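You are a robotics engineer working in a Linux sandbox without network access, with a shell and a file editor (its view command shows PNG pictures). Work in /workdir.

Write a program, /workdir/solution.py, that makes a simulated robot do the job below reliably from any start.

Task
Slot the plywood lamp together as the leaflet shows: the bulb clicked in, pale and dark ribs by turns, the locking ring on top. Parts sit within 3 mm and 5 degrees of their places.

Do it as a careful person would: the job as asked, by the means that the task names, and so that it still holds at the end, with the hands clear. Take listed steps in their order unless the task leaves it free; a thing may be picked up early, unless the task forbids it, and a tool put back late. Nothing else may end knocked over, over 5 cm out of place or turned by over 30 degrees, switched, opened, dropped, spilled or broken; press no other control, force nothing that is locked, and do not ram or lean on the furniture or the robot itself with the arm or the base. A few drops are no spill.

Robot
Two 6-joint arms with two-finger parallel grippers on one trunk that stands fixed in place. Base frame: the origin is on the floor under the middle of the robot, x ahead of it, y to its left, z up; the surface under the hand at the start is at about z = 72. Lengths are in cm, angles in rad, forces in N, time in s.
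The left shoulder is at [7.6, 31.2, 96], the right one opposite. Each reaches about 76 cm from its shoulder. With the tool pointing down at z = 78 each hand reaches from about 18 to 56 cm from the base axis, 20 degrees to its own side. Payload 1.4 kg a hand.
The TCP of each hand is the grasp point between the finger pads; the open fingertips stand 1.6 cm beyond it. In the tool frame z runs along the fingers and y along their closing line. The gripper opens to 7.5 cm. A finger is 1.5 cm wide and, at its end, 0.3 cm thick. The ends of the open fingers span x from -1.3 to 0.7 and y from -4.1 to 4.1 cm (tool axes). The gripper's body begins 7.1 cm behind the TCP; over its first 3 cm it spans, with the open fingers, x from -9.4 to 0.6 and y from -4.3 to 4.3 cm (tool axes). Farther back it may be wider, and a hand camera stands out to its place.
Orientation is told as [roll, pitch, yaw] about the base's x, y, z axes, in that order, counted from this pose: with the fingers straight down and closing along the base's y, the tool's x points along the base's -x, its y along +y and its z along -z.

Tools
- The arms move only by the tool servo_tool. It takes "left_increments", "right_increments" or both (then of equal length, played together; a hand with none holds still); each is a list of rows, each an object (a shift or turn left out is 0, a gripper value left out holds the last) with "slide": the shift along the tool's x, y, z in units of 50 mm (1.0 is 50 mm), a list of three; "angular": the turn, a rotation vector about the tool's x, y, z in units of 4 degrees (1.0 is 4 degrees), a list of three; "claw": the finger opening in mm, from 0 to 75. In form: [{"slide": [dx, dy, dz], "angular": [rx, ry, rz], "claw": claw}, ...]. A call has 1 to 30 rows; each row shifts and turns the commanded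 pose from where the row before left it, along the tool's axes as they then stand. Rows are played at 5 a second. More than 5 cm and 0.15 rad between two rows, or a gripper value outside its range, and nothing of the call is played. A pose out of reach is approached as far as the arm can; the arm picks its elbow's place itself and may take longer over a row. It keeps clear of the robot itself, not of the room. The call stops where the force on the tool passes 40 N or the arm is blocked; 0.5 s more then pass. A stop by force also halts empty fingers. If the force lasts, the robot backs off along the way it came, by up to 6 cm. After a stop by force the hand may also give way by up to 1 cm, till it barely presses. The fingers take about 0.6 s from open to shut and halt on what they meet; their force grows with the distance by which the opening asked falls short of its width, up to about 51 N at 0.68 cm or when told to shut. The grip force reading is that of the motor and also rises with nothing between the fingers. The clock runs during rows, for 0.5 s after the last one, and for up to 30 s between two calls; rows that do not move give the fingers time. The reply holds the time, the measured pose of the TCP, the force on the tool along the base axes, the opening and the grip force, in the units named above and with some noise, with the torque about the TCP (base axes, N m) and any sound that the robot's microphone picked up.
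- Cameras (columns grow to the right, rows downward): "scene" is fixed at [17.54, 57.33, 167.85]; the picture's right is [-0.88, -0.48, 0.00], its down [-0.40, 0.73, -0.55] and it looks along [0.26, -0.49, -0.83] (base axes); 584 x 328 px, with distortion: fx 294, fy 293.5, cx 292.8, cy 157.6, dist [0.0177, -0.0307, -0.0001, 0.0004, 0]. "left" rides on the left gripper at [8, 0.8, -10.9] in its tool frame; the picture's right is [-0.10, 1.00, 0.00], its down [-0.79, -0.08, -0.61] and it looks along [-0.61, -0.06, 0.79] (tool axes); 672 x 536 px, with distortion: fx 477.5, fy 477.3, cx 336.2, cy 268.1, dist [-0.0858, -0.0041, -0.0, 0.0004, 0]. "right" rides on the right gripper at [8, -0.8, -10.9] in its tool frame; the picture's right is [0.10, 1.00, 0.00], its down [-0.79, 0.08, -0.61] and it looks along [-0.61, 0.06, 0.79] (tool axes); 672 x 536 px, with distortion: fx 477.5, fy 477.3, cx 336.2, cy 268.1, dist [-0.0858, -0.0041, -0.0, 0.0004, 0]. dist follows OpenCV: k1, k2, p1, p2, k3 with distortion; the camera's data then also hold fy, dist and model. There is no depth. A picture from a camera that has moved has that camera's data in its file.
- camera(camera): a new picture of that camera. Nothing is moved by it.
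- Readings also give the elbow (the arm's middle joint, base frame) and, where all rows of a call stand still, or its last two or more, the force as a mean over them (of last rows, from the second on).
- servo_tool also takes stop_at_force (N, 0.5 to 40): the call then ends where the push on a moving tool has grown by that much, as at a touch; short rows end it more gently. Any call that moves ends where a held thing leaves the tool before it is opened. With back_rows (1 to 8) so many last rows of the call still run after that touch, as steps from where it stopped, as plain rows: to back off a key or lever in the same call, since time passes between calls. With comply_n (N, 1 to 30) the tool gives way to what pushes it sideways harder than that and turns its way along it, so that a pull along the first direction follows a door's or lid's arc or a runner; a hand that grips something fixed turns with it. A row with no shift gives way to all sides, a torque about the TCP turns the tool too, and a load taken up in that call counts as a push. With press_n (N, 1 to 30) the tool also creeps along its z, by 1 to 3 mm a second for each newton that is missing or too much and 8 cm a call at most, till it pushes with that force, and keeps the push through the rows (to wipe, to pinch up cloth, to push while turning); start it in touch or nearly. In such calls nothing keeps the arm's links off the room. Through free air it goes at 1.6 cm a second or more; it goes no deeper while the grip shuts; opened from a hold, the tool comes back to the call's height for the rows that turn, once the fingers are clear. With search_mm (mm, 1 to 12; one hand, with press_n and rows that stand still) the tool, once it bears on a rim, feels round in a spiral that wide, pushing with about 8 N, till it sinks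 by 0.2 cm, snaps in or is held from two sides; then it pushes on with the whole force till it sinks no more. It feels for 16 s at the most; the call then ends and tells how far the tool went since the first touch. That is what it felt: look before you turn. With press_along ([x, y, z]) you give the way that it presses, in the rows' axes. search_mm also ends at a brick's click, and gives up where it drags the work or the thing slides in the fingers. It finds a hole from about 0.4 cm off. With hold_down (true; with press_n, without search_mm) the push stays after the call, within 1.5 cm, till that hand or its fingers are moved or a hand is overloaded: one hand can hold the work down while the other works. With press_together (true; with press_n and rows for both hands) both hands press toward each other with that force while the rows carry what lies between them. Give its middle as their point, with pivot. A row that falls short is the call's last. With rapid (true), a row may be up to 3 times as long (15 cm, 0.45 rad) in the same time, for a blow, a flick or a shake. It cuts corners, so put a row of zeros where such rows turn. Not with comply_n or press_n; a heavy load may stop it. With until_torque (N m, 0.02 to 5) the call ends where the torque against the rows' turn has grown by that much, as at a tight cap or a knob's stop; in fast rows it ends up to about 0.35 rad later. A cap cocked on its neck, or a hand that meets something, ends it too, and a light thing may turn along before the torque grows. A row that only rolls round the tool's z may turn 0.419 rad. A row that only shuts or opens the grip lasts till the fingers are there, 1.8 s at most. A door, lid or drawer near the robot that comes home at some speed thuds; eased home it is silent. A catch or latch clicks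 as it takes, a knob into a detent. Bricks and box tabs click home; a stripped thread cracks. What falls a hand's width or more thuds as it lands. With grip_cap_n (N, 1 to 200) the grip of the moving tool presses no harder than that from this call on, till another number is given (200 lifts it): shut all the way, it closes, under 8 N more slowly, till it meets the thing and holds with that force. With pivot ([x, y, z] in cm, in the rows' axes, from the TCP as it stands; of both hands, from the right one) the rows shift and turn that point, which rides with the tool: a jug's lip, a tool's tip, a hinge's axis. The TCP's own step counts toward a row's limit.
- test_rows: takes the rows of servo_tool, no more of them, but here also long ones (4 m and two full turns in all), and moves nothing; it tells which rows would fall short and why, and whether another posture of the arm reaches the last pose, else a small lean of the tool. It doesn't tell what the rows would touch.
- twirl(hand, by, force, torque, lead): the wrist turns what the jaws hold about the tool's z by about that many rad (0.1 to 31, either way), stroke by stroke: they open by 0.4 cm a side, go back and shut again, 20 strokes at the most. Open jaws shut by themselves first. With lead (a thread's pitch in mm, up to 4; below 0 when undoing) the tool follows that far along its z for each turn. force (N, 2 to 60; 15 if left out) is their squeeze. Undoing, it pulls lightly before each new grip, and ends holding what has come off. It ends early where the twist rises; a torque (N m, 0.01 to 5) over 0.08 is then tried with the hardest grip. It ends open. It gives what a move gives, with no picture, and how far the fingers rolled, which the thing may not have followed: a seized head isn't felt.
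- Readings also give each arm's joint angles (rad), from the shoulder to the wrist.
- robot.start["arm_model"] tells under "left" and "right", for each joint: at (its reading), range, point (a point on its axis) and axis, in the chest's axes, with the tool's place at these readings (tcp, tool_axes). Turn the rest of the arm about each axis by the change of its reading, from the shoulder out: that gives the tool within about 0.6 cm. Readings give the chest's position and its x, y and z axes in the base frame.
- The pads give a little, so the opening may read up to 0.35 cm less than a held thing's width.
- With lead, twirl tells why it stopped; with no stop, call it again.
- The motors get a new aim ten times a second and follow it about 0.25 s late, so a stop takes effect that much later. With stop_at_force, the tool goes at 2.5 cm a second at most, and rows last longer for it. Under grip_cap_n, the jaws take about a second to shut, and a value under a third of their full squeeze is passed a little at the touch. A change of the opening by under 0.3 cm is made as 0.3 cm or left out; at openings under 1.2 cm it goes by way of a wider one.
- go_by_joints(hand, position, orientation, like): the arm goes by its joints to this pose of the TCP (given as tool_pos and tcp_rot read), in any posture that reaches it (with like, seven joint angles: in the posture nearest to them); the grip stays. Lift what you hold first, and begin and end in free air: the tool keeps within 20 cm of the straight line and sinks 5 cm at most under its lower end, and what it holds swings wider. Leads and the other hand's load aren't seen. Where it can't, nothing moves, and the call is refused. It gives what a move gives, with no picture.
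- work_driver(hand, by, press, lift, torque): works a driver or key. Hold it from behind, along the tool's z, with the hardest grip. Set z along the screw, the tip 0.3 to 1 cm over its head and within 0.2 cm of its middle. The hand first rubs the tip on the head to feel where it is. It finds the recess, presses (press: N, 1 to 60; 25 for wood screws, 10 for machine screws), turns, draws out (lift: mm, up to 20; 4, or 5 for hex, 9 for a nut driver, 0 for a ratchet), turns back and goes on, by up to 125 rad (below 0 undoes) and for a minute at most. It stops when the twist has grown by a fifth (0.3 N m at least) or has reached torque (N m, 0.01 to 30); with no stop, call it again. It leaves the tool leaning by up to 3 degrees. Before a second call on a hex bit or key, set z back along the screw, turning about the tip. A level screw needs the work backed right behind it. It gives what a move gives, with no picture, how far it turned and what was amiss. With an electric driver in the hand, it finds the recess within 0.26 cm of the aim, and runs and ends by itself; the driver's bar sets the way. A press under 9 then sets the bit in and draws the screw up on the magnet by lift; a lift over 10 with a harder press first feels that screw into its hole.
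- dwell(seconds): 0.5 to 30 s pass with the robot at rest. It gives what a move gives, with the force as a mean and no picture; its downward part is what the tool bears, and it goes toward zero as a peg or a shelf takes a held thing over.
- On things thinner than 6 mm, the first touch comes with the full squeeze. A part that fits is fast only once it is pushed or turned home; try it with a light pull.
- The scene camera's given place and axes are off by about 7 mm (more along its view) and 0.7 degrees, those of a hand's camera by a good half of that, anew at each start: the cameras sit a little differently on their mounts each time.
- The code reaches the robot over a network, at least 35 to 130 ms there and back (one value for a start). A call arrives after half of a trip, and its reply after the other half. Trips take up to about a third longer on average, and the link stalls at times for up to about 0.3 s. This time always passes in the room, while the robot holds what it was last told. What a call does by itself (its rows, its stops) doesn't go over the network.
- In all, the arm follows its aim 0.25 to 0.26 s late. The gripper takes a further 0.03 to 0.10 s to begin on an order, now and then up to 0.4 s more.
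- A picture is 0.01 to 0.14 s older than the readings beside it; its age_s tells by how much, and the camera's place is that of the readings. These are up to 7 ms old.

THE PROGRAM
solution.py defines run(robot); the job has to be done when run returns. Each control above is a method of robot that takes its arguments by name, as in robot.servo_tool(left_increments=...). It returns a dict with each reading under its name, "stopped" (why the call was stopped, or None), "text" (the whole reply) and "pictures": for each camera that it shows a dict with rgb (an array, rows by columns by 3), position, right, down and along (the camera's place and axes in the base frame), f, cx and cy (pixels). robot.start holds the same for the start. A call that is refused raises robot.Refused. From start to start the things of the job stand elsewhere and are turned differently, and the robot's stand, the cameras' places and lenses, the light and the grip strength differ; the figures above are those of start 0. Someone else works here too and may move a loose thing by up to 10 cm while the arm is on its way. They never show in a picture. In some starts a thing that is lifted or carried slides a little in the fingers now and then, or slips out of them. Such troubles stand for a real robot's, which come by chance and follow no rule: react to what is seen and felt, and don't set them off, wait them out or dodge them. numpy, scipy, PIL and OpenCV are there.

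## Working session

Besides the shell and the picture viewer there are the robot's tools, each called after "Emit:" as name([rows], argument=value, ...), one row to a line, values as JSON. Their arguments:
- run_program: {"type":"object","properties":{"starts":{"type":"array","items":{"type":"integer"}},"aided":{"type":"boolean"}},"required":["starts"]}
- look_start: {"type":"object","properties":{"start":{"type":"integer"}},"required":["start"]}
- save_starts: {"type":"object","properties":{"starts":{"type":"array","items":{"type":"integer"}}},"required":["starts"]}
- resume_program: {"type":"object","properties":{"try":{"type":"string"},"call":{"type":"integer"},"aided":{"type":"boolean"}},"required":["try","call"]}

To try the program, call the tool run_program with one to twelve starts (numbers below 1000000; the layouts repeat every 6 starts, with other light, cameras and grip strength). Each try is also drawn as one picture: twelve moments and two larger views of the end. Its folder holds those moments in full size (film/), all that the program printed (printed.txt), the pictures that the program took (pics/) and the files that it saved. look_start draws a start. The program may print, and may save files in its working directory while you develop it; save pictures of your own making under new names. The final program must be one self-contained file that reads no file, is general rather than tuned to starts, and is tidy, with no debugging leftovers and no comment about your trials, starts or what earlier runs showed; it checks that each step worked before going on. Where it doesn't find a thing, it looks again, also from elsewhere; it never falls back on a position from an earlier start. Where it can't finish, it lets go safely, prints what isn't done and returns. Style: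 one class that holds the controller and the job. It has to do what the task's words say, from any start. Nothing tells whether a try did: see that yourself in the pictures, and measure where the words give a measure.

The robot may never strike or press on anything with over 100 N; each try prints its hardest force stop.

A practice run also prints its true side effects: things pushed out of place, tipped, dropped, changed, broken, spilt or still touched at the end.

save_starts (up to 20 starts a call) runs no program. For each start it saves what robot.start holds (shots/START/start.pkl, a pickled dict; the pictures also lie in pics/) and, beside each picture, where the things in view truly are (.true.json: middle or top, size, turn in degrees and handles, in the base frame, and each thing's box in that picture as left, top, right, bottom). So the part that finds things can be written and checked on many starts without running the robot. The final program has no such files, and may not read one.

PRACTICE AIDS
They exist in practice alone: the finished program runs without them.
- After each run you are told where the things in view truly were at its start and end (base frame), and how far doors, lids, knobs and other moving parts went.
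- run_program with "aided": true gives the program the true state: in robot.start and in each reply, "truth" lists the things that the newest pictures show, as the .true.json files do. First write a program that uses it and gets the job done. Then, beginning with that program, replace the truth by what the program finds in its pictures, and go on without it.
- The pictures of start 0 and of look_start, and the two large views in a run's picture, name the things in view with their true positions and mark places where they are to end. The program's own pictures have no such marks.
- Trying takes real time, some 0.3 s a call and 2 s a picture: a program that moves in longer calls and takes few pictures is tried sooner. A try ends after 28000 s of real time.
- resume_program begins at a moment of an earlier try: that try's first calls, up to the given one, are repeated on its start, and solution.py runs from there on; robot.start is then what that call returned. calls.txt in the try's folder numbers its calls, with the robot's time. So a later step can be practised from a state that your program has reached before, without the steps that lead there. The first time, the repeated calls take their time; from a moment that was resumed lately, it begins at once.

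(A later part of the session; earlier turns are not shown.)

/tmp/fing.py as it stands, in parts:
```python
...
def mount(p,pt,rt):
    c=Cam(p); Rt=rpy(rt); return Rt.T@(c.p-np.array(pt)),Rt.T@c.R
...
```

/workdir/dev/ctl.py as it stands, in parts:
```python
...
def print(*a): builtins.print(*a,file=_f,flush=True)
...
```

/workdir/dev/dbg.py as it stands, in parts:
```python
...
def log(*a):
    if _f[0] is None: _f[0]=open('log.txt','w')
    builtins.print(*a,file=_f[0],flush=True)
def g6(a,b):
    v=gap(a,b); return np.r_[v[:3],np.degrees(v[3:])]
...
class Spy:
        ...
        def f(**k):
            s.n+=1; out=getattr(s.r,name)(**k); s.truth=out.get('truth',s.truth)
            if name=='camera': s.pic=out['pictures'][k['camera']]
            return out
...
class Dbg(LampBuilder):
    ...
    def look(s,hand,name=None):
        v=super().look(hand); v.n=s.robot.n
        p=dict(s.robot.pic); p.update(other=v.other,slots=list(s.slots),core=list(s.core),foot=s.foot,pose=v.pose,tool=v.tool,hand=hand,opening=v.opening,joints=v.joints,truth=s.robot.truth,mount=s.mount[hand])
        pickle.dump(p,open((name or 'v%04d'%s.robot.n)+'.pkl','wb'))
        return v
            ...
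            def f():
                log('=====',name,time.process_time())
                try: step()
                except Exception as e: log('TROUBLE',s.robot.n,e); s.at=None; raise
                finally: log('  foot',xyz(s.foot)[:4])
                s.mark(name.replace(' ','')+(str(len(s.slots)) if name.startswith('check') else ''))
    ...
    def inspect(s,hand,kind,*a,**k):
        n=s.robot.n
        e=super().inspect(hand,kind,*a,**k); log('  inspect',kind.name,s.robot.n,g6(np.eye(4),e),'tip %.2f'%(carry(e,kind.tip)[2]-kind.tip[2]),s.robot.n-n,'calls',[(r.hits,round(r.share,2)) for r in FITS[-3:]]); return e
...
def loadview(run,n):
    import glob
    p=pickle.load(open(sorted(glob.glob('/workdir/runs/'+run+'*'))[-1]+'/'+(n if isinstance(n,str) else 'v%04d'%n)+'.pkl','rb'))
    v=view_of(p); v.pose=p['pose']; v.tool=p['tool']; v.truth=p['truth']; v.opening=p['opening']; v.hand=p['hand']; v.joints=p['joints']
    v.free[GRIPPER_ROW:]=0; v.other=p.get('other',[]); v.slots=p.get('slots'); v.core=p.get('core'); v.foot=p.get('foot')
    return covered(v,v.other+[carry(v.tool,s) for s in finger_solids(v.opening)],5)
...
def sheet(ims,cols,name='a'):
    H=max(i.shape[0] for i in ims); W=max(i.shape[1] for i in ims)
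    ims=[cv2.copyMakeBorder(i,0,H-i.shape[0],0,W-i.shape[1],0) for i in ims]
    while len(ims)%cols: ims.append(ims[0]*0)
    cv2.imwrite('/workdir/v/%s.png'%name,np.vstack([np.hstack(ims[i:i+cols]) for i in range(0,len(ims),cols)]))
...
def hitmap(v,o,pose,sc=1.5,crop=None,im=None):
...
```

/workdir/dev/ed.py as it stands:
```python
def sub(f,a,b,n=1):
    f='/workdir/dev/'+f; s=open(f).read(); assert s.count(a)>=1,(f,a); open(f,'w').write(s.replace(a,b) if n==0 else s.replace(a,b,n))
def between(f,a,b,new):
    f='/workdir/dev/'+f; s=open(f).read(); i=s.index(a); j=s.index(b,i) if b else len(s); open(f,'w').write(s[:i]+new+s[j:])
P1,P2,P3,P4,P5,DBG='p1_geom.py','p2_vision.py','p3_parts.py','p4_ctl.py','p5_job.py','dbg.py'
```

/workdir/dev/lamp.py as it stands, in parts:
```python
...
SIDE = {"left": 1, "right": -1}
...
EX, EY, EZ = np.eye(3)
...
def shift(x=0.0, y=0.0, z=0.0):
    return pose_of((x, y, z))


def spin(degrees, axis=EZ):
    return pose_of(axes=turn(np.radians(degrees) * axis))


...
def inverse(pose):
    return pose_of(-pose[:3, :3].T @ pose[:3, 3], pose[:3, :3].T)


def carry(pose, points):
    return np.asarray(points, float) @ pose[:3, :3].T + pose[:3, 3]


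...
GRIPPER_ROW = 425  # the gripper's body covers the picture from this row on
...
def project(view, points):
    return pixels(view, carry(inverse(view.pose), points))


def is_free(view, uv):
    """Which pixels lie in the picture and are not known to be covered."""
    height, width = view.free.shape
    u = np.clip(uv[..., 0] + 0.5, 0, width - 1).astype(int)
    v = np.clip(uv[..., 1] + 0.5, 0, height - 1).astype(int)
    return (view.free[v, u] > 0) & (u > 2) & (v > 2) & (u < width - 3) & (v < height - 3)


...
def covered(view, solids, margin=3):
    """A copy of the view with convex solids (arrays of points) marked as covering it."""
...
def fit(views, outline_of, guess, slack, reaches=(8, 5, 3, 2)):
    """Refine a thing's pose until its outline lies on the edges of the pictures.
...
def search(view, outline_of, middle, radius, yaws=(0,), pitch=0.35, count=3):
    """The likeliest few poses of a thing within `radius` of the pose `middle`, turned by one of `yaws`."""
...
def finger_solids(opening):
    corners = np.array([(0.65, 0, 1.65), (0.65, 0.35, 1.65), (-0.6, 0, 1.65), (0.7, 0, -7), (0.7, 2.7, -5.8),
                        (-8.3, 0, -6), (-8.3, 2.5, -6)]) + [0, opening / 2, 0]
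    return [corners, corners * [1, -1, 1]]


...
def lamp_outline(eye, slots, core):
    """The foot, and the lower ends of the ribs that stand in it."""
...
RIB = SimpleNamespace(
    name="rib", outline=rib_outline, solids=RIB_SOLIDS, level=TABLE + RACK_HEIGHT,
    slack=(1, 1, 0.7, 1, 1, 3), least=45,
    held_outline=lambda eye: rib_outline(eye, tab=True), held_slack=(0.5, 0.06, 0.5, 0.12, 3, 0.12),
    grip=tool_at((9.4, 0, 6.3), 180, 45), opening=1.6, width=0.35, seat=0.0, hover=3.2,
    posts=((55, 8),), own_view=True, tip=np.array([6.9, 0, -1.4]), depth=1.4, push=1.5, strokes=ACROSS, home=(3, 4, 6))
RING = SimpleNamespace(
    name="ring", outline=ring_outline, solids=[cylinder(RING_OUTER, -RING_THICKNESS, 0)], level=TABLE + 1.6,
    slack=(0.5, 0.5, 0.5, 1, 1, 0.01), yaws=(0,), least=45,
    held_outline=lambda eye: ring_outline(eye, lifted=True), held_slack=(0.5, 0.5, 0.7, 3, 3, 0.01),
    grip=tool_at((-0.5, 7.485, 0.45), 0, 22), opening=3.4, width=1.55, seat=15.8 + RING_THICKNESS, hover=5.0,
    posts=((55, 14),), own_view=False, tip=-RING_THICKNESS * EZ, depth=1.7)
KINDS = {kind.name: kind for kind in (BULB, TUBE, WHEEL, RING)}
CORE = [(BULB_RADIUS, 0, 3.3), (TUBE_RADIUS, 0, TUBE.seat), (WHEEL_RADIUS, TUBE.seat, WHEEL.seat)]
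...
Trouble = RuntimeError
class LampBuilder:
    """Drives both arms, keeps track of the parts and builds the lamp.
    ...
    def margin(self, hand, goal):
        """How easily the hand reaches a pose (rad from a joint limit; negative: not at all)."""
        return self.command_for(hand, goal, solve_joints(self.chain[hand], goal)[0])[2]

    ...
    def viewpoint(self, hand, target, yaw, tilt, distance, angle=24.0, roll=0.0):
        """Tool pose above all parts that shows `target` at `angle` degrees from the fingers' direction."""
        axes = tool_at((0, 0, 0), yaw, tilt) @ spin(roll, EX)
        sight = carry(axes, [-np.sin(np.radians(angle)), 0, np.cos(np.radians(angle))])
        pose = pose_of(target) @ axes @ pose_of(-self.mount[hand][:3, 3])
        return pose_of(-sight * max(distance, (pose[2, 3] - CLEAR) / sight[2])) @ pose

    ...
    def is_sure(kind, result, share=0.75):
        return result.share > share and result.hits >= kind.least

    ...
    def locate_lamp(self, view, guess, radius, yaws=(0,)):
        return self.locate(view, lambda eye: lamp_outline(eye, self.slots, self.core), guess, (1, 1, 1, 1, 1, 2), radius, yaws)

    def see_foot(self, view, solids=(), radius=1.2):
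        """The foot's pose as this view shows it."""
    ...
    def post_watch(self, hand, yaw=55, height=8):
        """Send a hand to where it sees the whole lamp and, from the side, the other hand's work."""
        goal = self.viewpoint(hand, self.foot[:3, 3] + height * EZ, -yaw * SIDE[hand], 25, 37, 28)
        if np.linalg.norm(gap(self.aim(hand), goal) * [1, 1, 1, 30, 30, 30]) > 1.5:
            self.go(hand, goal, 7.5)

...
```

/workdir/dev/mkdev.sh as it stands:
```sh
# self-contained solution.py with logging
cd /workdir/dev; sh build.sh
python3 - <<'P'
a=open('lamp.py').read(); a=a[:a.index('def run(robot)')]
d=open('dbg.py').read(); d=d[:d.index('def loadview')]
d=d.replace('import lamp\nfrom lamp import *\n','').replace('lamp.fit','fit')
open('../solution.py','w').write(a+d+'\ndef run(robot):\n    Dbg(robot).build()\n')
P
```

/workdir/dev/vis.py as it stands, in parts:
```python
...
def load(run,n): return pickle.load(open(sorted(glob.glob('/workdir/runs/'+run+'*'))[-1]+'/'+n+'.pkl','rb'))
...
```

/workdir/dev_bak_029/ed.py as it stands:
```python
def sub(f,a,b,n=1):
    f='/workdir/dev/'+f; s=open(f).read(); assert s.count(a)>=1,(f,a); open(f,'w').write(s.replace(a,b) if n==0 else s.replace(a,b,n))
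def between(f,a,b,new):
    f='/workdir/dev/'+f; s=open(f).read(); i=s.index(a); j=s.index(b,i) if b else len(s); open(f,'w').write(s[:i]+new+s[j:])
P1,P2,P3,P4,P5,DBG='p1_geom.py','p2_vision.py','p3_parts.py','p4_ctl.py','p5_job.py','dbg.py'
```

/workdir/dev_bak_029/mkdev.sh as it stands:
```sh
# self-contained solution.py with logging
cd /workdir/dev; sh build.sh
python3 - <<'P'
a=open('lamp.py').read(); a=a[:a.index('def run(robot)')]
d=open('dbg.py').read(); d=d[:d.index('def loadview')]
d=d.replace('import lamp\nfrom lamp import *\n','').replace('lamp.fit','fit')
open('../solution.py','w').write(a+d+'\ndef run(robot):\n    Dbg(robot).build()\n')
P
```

Emit:
run_program(starts=[42,39])

```text
start 42: the program ran to its end; ended at 1256 s after 908 calls; force stops 0; side effects: none; picture: runs/032_start42/film.png
truly, at the start (base frame, cm): lamp foot middle [43.8, -4.6, 73.2], turned -92.0 degrees; diffuser tube middle [62.9, -6.5, 80.0], turned -101.0 degrees; notched wheel middle [36.1, -30.0, 73.7], turned -76.0 degrees; pale rib middle [56.8, 34.2, 81.9], turned 167.0 degrees; pale rib middle [55.9, 30.7, 81.9], turned 167.0 degrees; pale rib middle [55.1, 27.2, 81.9], turned 167.0 degrees; pale rib middle [54.3, 23.7, 81.9], turned 167.0 degrees; pale rib middle [53.5, 20.2, 81.9], turned 167.0 degrees; pale rib middle [52.7, 16.7, 81.9], turned 167.0 degrees; dark rib middle [51.6, -22.4, 81.9], turned -172.0 degrees; dark rib middle [52.2, -25.9, 81.9], turned -172.0 degrees; dark rib middle [52.7, -29.5, 81.9], turned -172.0 degrees; dark rib middle [53.2, -33.0, 81.9], turned -172.0 degrees; dark rib middle [53.7, -36.6, 81.9], turned -172.0 degrees; dark rib middle [54.2, -40.2, 81.9], turned -172.0 degrees; locking ring middle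 [34.5, 20.9, 73.3], turned -83.0 degrees
truly, at the end (base frame, cm): lamp foot middle [44.9, -5.6, 73.2], turned -94.0 degrees; diffuser tube middle [44.9, -5.6, 81.0], turned -106.0 degrees; notched wheel middle [44.9, -5.6, 89.9], turned -38.0 degrees; pale rib middle [45.7, 2.2, 82.5], turned 85.0 degrees; pale rib middle [52.0, -2.4, 82.5], turned 25.0 degrees; pale rib middle [51.2, -10.1, 82.5], turned -35.0 degrees; pale rib middle [44.2, -13.3, 82.5], turned -94.0 degrees; pale rib middle [37.9, -8.8, 82.5], turned -155.0 degrees; pale rib middle [38.6, -1.1, 82.5], turned 145.0 degrees; dark rib middle [37.2, -4.8, 82.5], turned 176.0 degrees; dark rib middle [41.7, 1.5, 82.5], turned 116.0 degrees; dark rib middle [49.5, 0.7, 82.5], turned 55.0 degrees; dark rib middle [52.6, -6.4, 82.5], turned -5.0 degrees; dark rib middle [48.1, -12.6, 82.5], turned -65.0 degrees; dark rib middle [40.4, -11.9, 82.5], turned -124.0 degrees; locking ring middle [45.0, -5.6, 90.5], turned -26.0 degrees
The lamp is built.

start 39: the program ran to its end; ended at 1092 s after 742 calls; force stops 0; side effects: none; picture: runs/032_start39/film.png
truly, at the start (base frame, cm): lamp foot middle [39.6, -4.5, 73.2], turned -92.0 degrees; diffuser tube middle [56.7, -9.0, 80.0], turned -60.0 degrees; notched wheel middle [37.9, -30.1, 73.7], turned -91.0 degrees; pale rib middle [53.7, 33.9, 81.9], turned 175.0 degrees; pale rib middle [53.4, 30.3, 81.9], turned 175.0 degrees; pale rib middle [53.1, 26.7, 81.9], turned 175.0 degrees; pale rib middle [52.9, 23.1, 81.9], turned 175.0 degrees; pale rib middle [52.6, 19.5, 81.9], turned 175.0 degrees; pale rib middle [52.3, 15.9, 81.9], turned 175.0 degrees; dark rib middle [49.7, -20.3, 81.9], turned -175.0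 degrees; dark rib middle [50.0, -23.9, 81.9], turned -175.0 degrees; dark rib middle [50.4, -27.5, 81.9], turned -175.0 degrees; dark rib middle [50.7, -31.1, 81.9], turned -175.0 degrees; dark rib middle [51.0, -34.6, 81.9], turned -175.0 degrees; dark rib middle [51.4, -38.2, 81.9], turned -175.0 degrees; locking ring middle [38.1, 24.6, 73.3], turned -91.0 degrees
truly, at the end (base frame, cm): lamp foot middle [40.9, -5.8, 73.2], turned -95.0 degrees; diffuser tube middle [40.8, -5.9, 81.0], turned -35.0 degrees; notched wheel middle [40.8, -5.8, 89.9], turned -71.0 degrees; pale rib middle [41.9, 1.8, 82.5], turned 84.0 degrees; pale rib middle [48.0, -2.9, 82.5], turned 24.0 degrees; pale rib middle [47.0, -10.5, 82.5], turned -36.0 degrees; pale rib middle [39.8, -13.5, 82.5], turned -96.0 degrees; pale rib middle [33.7, -8.8, 82.5], turned -156.0 degrees; pale rib middle [34.7, -1.1, 82.5], turned 144.0 degrees; dark rib middle [33.2, -4.8, 82.5], turned 174.0 degrees; dark rib middle [37.9, 1.3, 82.5], turned 114.0 degrees; dark rib middle [45.6, 0.3, 82.5], turned 54.0 degrees; dark rib middle [48.5, -6.9, 82.5], turned -6.0 degrees; dark rib middle [43.8, -13.0, 82.5], turned -66.0 degrees; dark rib middle [36.1, -12.1, 83.8], turned -126.0 degrees; locking ring middle [38.1, 24.6, 73.3], turned -91.0 degrees
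checking a rib: the lamp's foot is not to be seen
checking a rib: the lamp's foot is not to be seen
checking a rib: the lamp's foot is not to be seen
checking a rib: the lamp's foot is not to be seen
checking a rib: the lamp's foot is not to be seen
Not done: checking a rib, rib 12, ring.
```

```bash
cd /workdir/dev; for r in 032_start42 032_start39; do echo $r; awk '/SPOILT/{f=1} /===== rib/{f=0} /SWEEP/{f=0} f' ../runs/$r/log.txt | grep -vE "MARK|    >|=====|foot \[" | cut -c1-170 | head -32; done; python3 - <<'E'
from dbg import *
import re
L=open('/workdir/runs/032_start39/log.txt').read(); n=int(re.search(r'TROUBLE (\d+)',L)[1])
c=LampBuilder.__new__(LampBuilder); v=loadview('032_start39',n); c.slots=v.slots; c.fitted=[0]*3; c.foot=v.foot
r=c.locate_lamp(v,c.foot,1.2); print(r.hits,r.seen,r.share)
o=lambda eye: lamp_outline(eye,c.slots,c.core)
sheet([cv2.rotate(hitmap(v,o,r.pose,1.5),cv2.ROTATE_180)],1)
E
```

```text
032_start42
  SPOILT
   locate <lambda> 448 r 1.2 [ 0.06  0.2  -0.24  0.12  0.37 -0.27] 137 0.66
  inspect rib 448 [ 0.39  0.2   1.35 -0.03 -0.17 -0.59] tip 1.37 3 calls [(84, 0.55), (89, 0.59), (149, 0.98)]
  grasp rib 458 yaw -62 [ 0.41 -0.06  0.12  0.13  0.08 -0.34] 0.35
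   seek rib False
   seek rib False
   seek rib False
   seek rib True
   locate <lambda> 512 r 1.2 [ 0.04  0.29 -0.22  0.07  0.42 -0.13] 128 0.63
  inspect rib 512 [-0.    0.02 -0.07 -0.03 -0.22  0.05] tip -0.05 3 calls [(150, 0.99), (150, 0.99), (120, 0.78)]
  SPOILT
   locate <lambda> 818 r 1.2 [ 0.   -0.37 -0.37 -0.9  -0.19  0.1 ] 107 0.52
  inspect rib 818 [ 0.32 -0.08  1.02 -0.79 -1.99 -0.73] tip 1.26 3 calls [(124, 0.82), (141, 0.93), (138, 0.91)]
  grasp rib 828 yaw 55 [-0.12 -0.03 -0.1  -0.19  0.21 -0.11] 0.32
   seek rib True
   locate <lambda> 846 r 1.2 [ 0.03 -0.3  -0.39 -0.65 -0.43  0.06] 105 0.51
  inspect rib 846 [-0.04 -0.11 -0.05  0.08 -0.4   0.53] tip -0.00 3 calls [(132, 0.87), (137, 0.9), (85, 0.56)]
  grasp ring 861 yaw -80 [-0.05  0.15  0.12 -0.16 -0.15  0.19] 1.57
  inspect ring 876 [-0.09  0.   -0.06  0.23 -0.37  0.  ] tip -0.06 1 calls [(171, 0.98), (54, 0.32), (47, 0.29)]
  inspect ring 886 [-0.06 -0.01  0.04  0.21 -0.52 -0.  ] tip 0.04 1 calls [(168, 0.97), (96, 0.57), (46, 0.28)]
  inspect ring 896 [ 0.03 -0.04 -0.04  0.32 -0.32 -0.  ] tip -0.04 1 calls [(167, 0.96), (46, 0.27), (56, 0.34)]
  inspect ring 906 [ 0.04 -0.02 -0.13  0.13 -0.28  0.  ] tip -0.13 1 calls [(167, 0.97), (52, 0.31), (51, 0.31)]
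032_start39
  SPOILT
   locate <lambda> 444 r 1.2 [ 0.03  0.2  -0.27  0.66  0.04 -0.12] 123 0.63
  inspect rib 444 [ 0.04 -0.05  0.04  0.09  0.29 -0.1 ] tip 0.01 3 calls [(149, 0.98), (127, 0.84), (118, 0.77)]
  SPOILT
   locate <lambda> 736 r 1.2 [-0.13 -0.22 -0.26 -0.72 -0.3  -0.91] 83 0.43
   locate <lambda> 736 r 12 [-0.13 -0.22 -0.26 -0.72 -0.3  -0.91] 83 0.43
TROUBLE 736 the lamp's foot is not to be seen
   locate <lambda> 737 r 1.2 [-0.14 -0.23 -0.22 -0.64 -0.33 -0.95] 85 0.44
   locate <lambda> 737 r 12 [-0.14 -0.23 -0.22 -0.64 -0.33 -0.95] 85 0.44
TROUBLE 737 the lamp's foot is not to be seen
   locate <lambda> 738 r 1.2 [-0.13 -0.22 -0.23 -0.62 -0.3  -0.9 ] 79 0.42
   locate <lambda> 738 r 12 [-0.13 -0.22 -0.23 -0.62 -0.3  -0.9 ] 79 0.42
TROUBLE 738 the lamp's foot is not to be seen
   locate <lambda> 739 r 1.2 [-0.13 -0.21 -0.25 -0.6  -0.39 -0.94] 80 0.42
   locate <lambda> 739 r 12 [-0.13 -0.21 -0.25 -0.6  -0.39 -0.94] 80 0.42
TROUBLE 739 the lamp's foot is not to be seen
   locate <lambda> 740 r 1.2 [-0.13 -0.23 -0.22 -0.57 -0.34 -0.93] 77 0.41
   locate <lambda> 740 r 12 [-0.13 -0.23 -0.22 -0.57 -0.34 -0.93] 77 0.41
TROUBLE 740 the lamp's foot is not to be seen
83 191 0.43455497382198954
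```

View /workdir/v/a.png

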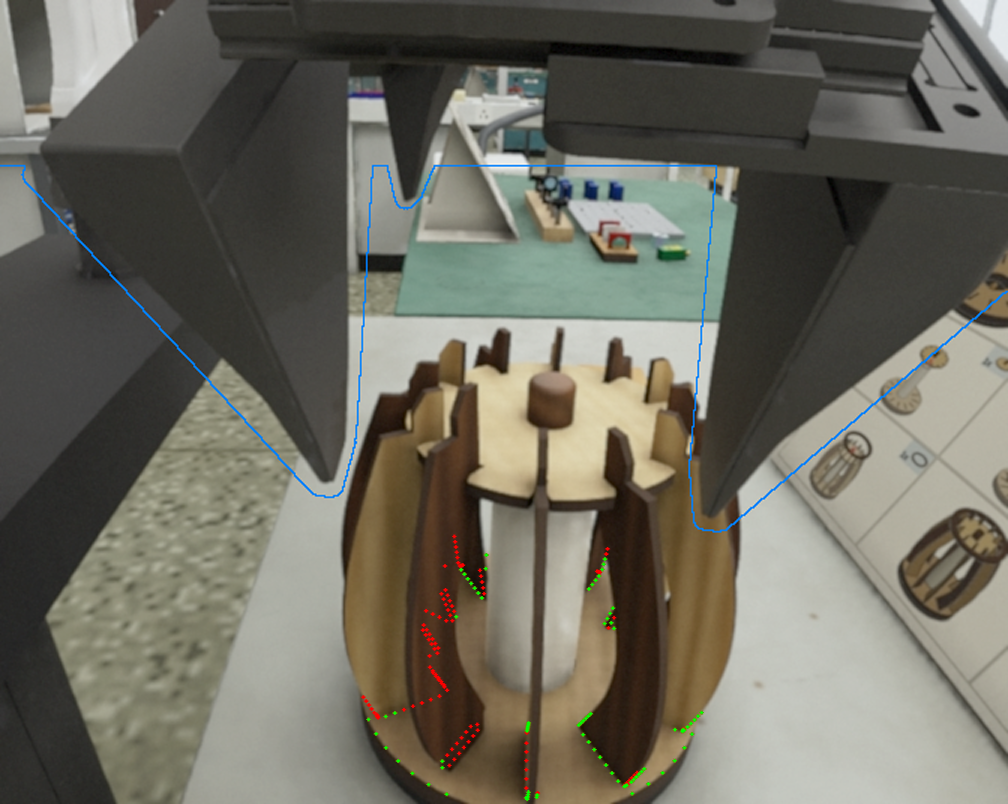

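```bash
cd /workdir/dev; python3 - <<'E'
from ed import *
between(P5,'        for post in posts or (kind.posts[-1]','        raise Trouble(f"the {kind.name} is not in its place")','''        starts = [seat @ shift(z=height) for height in (0, 0.7, 1.4)]
        for post in posts or (kind.posts[-1], (70, 10), (35, 12)):
            self.post_watch(hand, *post)
            view = self.look(hand)
            with suppress(Trouble):
                foot = self.see_foot(view, [carry(self.foot @ start, solid) for start in starts for solid in kind.solids])
                results = [fit([view], outline, foot @ start, (0.5, 0.5, 0.5, 2, 2, kind.slack[5])) for start in starts]
                best = max(results, key=lambda result: result.score)
                if self.is_sure(kind, best, 0.6):
                    return inverse(foot @ seat) @ best.pose
''')
E
sh mkdev.sh; cat ../runs/02[89]_start*/log.txt | grep "locate <lambda>" | awk '{print $NF, $(NF-1)}' | sort -n | head -12 | tr '\n' ';'; echo; python3 - <<'E'
from dbg import *
import glob,re
def redo(run,n,k,seat):
    v=loadview(run,int(n)); c=LampBuilder.__new__(LampBuilder); c.slots=v.slots; c.fitted=[0]*len(v.core); c.foot=v.foot
    c.post_watch=lambda *a:None; c.look=lambda h:v
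    sh=[]; f=c.locate_lamp
    def g(*a): r=f(*a); sh.append((r.hits,round(r.share,2))); return r
    c.locate_lamp=g
    e=c.inspect('left',k,seat); return k.name,n,'tip %.2f'%(carry(e,k.tip)[2]-k.tip[2]),g6(np.eye(4),e)[:3],sh
v=loadview('032_start39',736); print(redo('032_start39',736,RIB,spin(30*[k for k in range(12) if k not in v.slots][0])))
for run in ('032_start39','032_start42'):
    d='/workdir/runs/'+run; L=open(d+'/log.txt').read(); slots=pickle.load(open(d+'/rib12.state','rb'))['slots']
    for name,n in re.findall(r'inspect (\w+) (\d+)',L):
        v=loadview(run,int(n)); k=KINDS.get(name,RIB)
        print(*redo(run,n,k,spin(30*slots[len(v.slots)]) if k is RIB else shift(z=k.seat)))
E
```

```text
0.5 54;0.5 54;0.53 65;0.53 65;0.59 82;0.61 67;0.63 126;0.64 132;0.64 79;0.64 85;0.64 85;0.64 86;
('rib', 736, 'tip 1.17', array([-0.13,  0.01,  1.03]), [(75, 0.68)])
bulb 81 tip 0.11 [-0.08  0.1   0.11] [(254, 1.0)]
tube 122 tip -0.15 [ 0.15 -0.16 -0.15] [(210, 1.0)]
wheel 157 tip 0.03 [-0.07  0.01  0.03] [(212, 1.0)]
rib 205 tip -0.05 [-0.03  0.1  -0.06] [(145, 1.0)]
rib 254 tip -0.05 [-0.03 -0.   -0.06] [(154, 0.97)]
rib 302 tip -0.01 [-0.03  0.03 -0.04] [(147, 0.97)]
rib 347 tip -0.03 [-0.05 -0.02 -0.02] [(150, 0.93)]
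rib 394 tip -0.05 [-0.05 -0.01 -0.05] [(145, 0.91)]
rib 444 tip 0.02 [ 0.04 -0.05  0.05] [(104, 0.89)]
rib 499 tip -0.19 [-0.13  0.27 -0.2 ] [(122, 0.84)]
rib 544 tip -0.13 [-0.13  0.2  -0.12] [(126, 0.81)]
rib 591 tip -0.15 [-0.14  0.22 -0.13] [(117, 0.78)]
rib 637 tip -0.12 [-0.12  0.28 -0.1 ] [(113, 0.72)]
rib 682 tip -0.05 [-0.09  0.26 -0.03] [(108, 0.68)]
bulb 79 tip -0.03 [ 0.02 -0.05 -0.03] [(252, 1.0)]
tube 120 tip -0.11 [ 0.05 -0.04 -0.11] [(211, 1.0)]
wheel 155 tip 0.01 [-0.08 -0.    0.01] [(212, 1.0)]
rib 215 tip -0.06 [-0.07 -0.09 -0.07] [(149, 1.0)]
rib 264 tip 0.00 [-0.03 -0.04  0.01] [(155, 0.97)]
rib 309 tip 0.01 [-0.03 -0.01  0.02] [(149, 0.97)]
rib 354 tip -0.02 [-0.06 -0.03 -0.01] [(150, 0.94)]
rib 401 tip -0.00 [-0.03  0.09 -0.01] [(151, 0.92)]
rib 448 tip 1.39 [0.4  0.19 1.38] [(115, 0.88)]
rib 512 tip -0.05 [-0.01  0.03 -0.07] [(110, 0.87)]
rib 559 tip -0.18 [-0.15  0.33 -0.19] [(122, 0.83)]
rib 613 tip -0.09 [-0.1   0.16 -0.08] [(126, 0.89)]
rib 659 tip -0.13 [-0.12  0.18 -0.13] [(120, 0.82)]
rib 707 tip -0.09 [-0.11  0.32 -0.08] [(122, 0.8)]
rib 758 tip -0.10 [-0.12  0.25 -0.09] [(123, 0.77)]
rib 818 tip 1.28 [ 0.33 -0.08  1.03] [(90, 0.76)]
rib 846 tip -0.07 [-0.08 -0.12 -0.09] [(92, 0.77)]
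ring 876 tip -0.06 [-0.09  0.   -0.06] [(51, 0.8)]
ring 886 tip 0.04 [-0.06 -0.01  0.04] [(56, 0.89)]
ring 896 tip -0.04 [ 0.03 -0.04 -0.04] [(53, 0.84)]
ring 906 tip -0.13 [ 0.04 -0.02 -0.13] [(48, 0.75)]
```

```bash
cd /workdir/dev; grep -H "locate <lambda>" ../runs/02[789]_start*/log.txt | awk '{print $NF, $(NF-1), $1, $4, $5,$6}' | sort -n | head -8; cat > footstat.py <<'E'
"hits and shares of the foot's fit in the ring's views"
from dbg import *
import glob,re
for d in sorted(glob.glob('/workdir/runs/029_start*')):
    run=d.split('/')[-1]; L=open(d+'/log.txt').read(); out=[]
    for what,n in re.findall(r'(measure|inspect) ring (\d+)',L):
        v=loadview(run,int(n)); c=LampBuilder.__new__(LampBuilder); c.slots=v.slots; c.fitted=[0]*3; c.foot=v.foot
        h={0:5,1:2.8,2:0}[len(out)] if len(out)<3 else 0
        r=c.locate_lamp(covered(v,[carry(v.foot@shift(z=RING.seat+h+k),RING.solids[0]) for k in (0,.6)]),c.foot,1.2); r2=c.locate_lamp(v,c.foot,1.2)
        out.append((r.hits,round(r.share,2),r2.hits,round(r2.share,2)))
    print(run,out)
E
python3 footstat.py
```

```text
0.04 12 ../runs/027_start17/log.txt: 80 r 1.2
0.08 22 ../runs/027_start17/log.txt: 80 r 12
0.5 54 ../runs/028_start27/log.txt: 500 r 1.2
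0.5 54 ../runs/028_start27/log.txt: 500 r 12
0.53 65 ../runs/028_start30/log.txt: 541 r 1.2
0.53 65 ../runs/028_start30/log.txt: 541 r 12
0.57 69 ../runs/027_start18/log.txt: 568 r 1.2
0.57 71 ../runs/027_start14/log.txt: 670 r 1.2
029_start31 [(61, 0.84, 61, 0.84), (60, 0.86, 60, 0.86), (59, 0.86, 59, 0.86)]
029_start32 [(76, 0.85, 76, 0.85), (76, 0.85, 76, 0.85), (71, 0.83, 72, 0.81)]
029_start33 [(64, 0.94, 64, 0.94), (61, 0.91, 61, 0.91), (61, 0.91, 61, 0.91)]
029_start34 [(93, 0.75, 93, 0.75), (94, 0.74, 94, 0.74), (94, 0.74, 94, 0.74)]
029_start35 [(81, 0.76, 81, 0.76), (81, 0.76, 81, 0.76), (78, 0.73, 77, 0.71)]
029_start36 [(60, 0.91, 60, 0.91), (58, 0.87, 58, 0.87), (57, 0.86, 57, 0.86)]
029_start37 [(66, 0.82, 66, 0.82), (65, 0.81, 65, 0.81), (68, 0.85, 68, 0.85)]
029_start38 [(71, 0.88, 71, 0.88), (68, 0.84, 68, 0.84), (63, 0.83, 64, 0.8)]
029_start39 [(56, 0.88, 56, 0.88), (55, 0.87, 55, 0.87), (54, 0.86, 54, 0.86)]
029_start40 [(89, 0.74, 89, 0.74), (90, 0.74, 90, 0.74), (87, 0.72, 89, 0.74)]
029_start41 [(89, 0.71, 89, 0.71), (88, 0.7, 88, 0.7), (83, 0.69, 85, 0.69)]
029_start42 [(47, 0.85, 47, 0.85), (47, 0.85, 47, 0.85), (48, 0.89, 48, 0.89)]
```

```bash
cd /workdir/dev; python3 - <<'E'
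from dbg import *
for run in ('029_start42','029_start39','029_start34'):
  c=LampBuilder.__new__(LampBuilder); c.__dict__.update(pickle.load(open('/workdir/runs/'+run+'/rib12.state','rb')))
  import re
  n=int(re.search(r'measure ring (\d+)',open('/workdir/runs/'+run+'/log.txt').read())[1]); v=loadview(run,n); hand=v.hand; v.free[:]=1; v.free[GRIPPER_ROW:]=0
  v=covered(v,[carry(v.tool,s) for s in finger_solids(7.5)],5)
  for h,d in ((14,37),(11,37),(9,37),(8,37),(11,41),(10,41),(10,44)):
    g=c.viewpoint(hand,c.foot[:3,3]+h*EZ,-55*SIDE[hand],25,d,28); v.pose=g@c.mount[hand]
    cnt=lambda o,p: int(is_free(v,project(v,carry(p,o((inverse(p)@v.pose)[:3,3])[:,:3]))).sum())
    ms=[]
    for y in (-8,0,8): ms.append(c.margin(hand,shift(y=y-c.foot[1,3])@g))
    print(run,hand,h,d,'foot',cnt(lambda e:lamp_outline(e,c.slots,CORE),c.foot),'ring',[cnt(RING.held_outline,c.foot@shift(z=RING.seat+k)) for k in (5,2.8,0)],np.array(ms),g[:3,3])
E
```

```text
029_start42 right 14 37 foot 56 ring [268, 290, 315] [0.3  0.38 0.4 ] [ 33.97 -19.28 104.37]
029_start42 right 11 37 foot 97 ring [263, 267, 287] [0.42 0.5  0.52] [ 33.97 -19.28 101.37]
029_start42 right 9 37 foot 137 ring [259, 262, 268] [0.5  0.58 0.6 ] [ 33.97 -19.28  99.37]
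029_start42 right 8 37 foot 144 ring [257, 259, 267] [0.54 0.62 0.64] [ 33.97 -19.28  98.37]
029_start42 right 11 41 foot 137 ring [285, 292, 310] [0.29 0.38 0.43] [ 32.13 -21.9  103.78]
029_start42 right 10 41 foot 138 ring [280, 288, 301] [0.33 0.42 0.47] [ 32.13 -21.9  102.78]
029_start42 right 10 44 foot 140 ring [303, 306, 312] [0.22 0.33 0.4 ] [ 30.76 -23.86 104.58]
029_start39 right 14 37 foot 62 ring [295, 301, 313] [0.28 0.37 0.4 ] [ 31.55 -20.8  104.04]
029_start39 right 11 37 foot 99 ring [285, 293, 301] [0.4  0.49 0.52] [ 31.55 -20.8  101.04]
029_start39 right 9 37 foot 145 ring [277, 285, 295] [0.48 0.56 0.6 ] [ 31.55 -20.8   99.04]
029_start39 right 8 37 foot 152 ring [269, 280, 293] [0.52 0.6  0.64] [ 31.55 -20.8   98.04]
029_start39 right 11 41 foot 144 ring [306, 308, 316] [0.25 0.36 0.42] [ 29.72 -23.42 103.45]
029_start39 right 10 41 foot 147 ring [304, 307, 313] [0.29 0.4  0.46] [ 29.72 -23.42 102.45]
029_start39 right 10 44 foot 147 ring [314, 317, 324] [0.18 0.3  0.38] [ 28.34 -25.38 104.25]
029_start34 right 14 37 foot 125 ring [258, 272, 297] [0.36 0.44 0.46] [ 33.09 -20.73 104.39]
029_start34 right 11 37 foot 155 ring [253, 254, 266] [0.48 0.56 0.59] [ 33.09 -20.73 101.39]
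029_start34 right 9 37 foot 184 ring [248, 253, 258] [0.56 0.64 0.67] [ 33.09 -20.73  99.39]
029_start34 right 8 37 foot 191 ring [247, 252, 255] [0.6  0.68 0.71] [ 33.09 -20.73  98.39]
029_start34 right 11 41 foot 195 ring [270, 274, 284] [0.34 0.44 0.49] [ 31.26 -23.34 103.8 ]
029_start34 right 10 41 foot 194 ring [268, 272, 281] [0.38 0.48 0.53] [ 31.26 -23.34 102.8 ]
029_start34 right 10 44 foot 198 ring [281, 286, 296] [0.27 0.38 0.46] [ 29.88 -25.31 104.61]
```

```bash
cd /workdir/dev; python3 - <<'E'
from ed import *
sub(P3,'posts=((55, 14),)','posts=((55, 9),)')
sub(P5,'(70, 10), (35, 12)','(70, 9), (35, 9)')
sub('rep.py',"ins=re.findall(r'inspect \\w+ \\d+ (.*)',s)","ins=['tip'+a+' %sc'%b+' %.2f'%max(map(float,re.findall(r', ([\\d.]+)\\)',c))) for a,b,c in re.findall(r'inspect \\w+ \\d+ .* tip( \\S+) (\\d+) calls (.*)',s)]")
E
sh mkdev.sh; cat > short.sh <<'E'
python3 /workdir/dev/rep.py $1 | grep -vE "^  rib [0-9]+ +(4[0-9]|5[0-9]) g o s T m 3 sl [01].[0-9] .*[0-9] +$|^   +None|findin  35|^  (bulb|tube|wheel|ring).* (3[0-9]|4[0-5]) g o s T? m [23] sl .*tip -?0.[01].*(0.[89].|1.00)$|checki +[34] g  s  m 0 +tip -?0.[01]. .c (0.[89].|1.00)$" | cut -c1-200
E
```

```text
(no output)
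```

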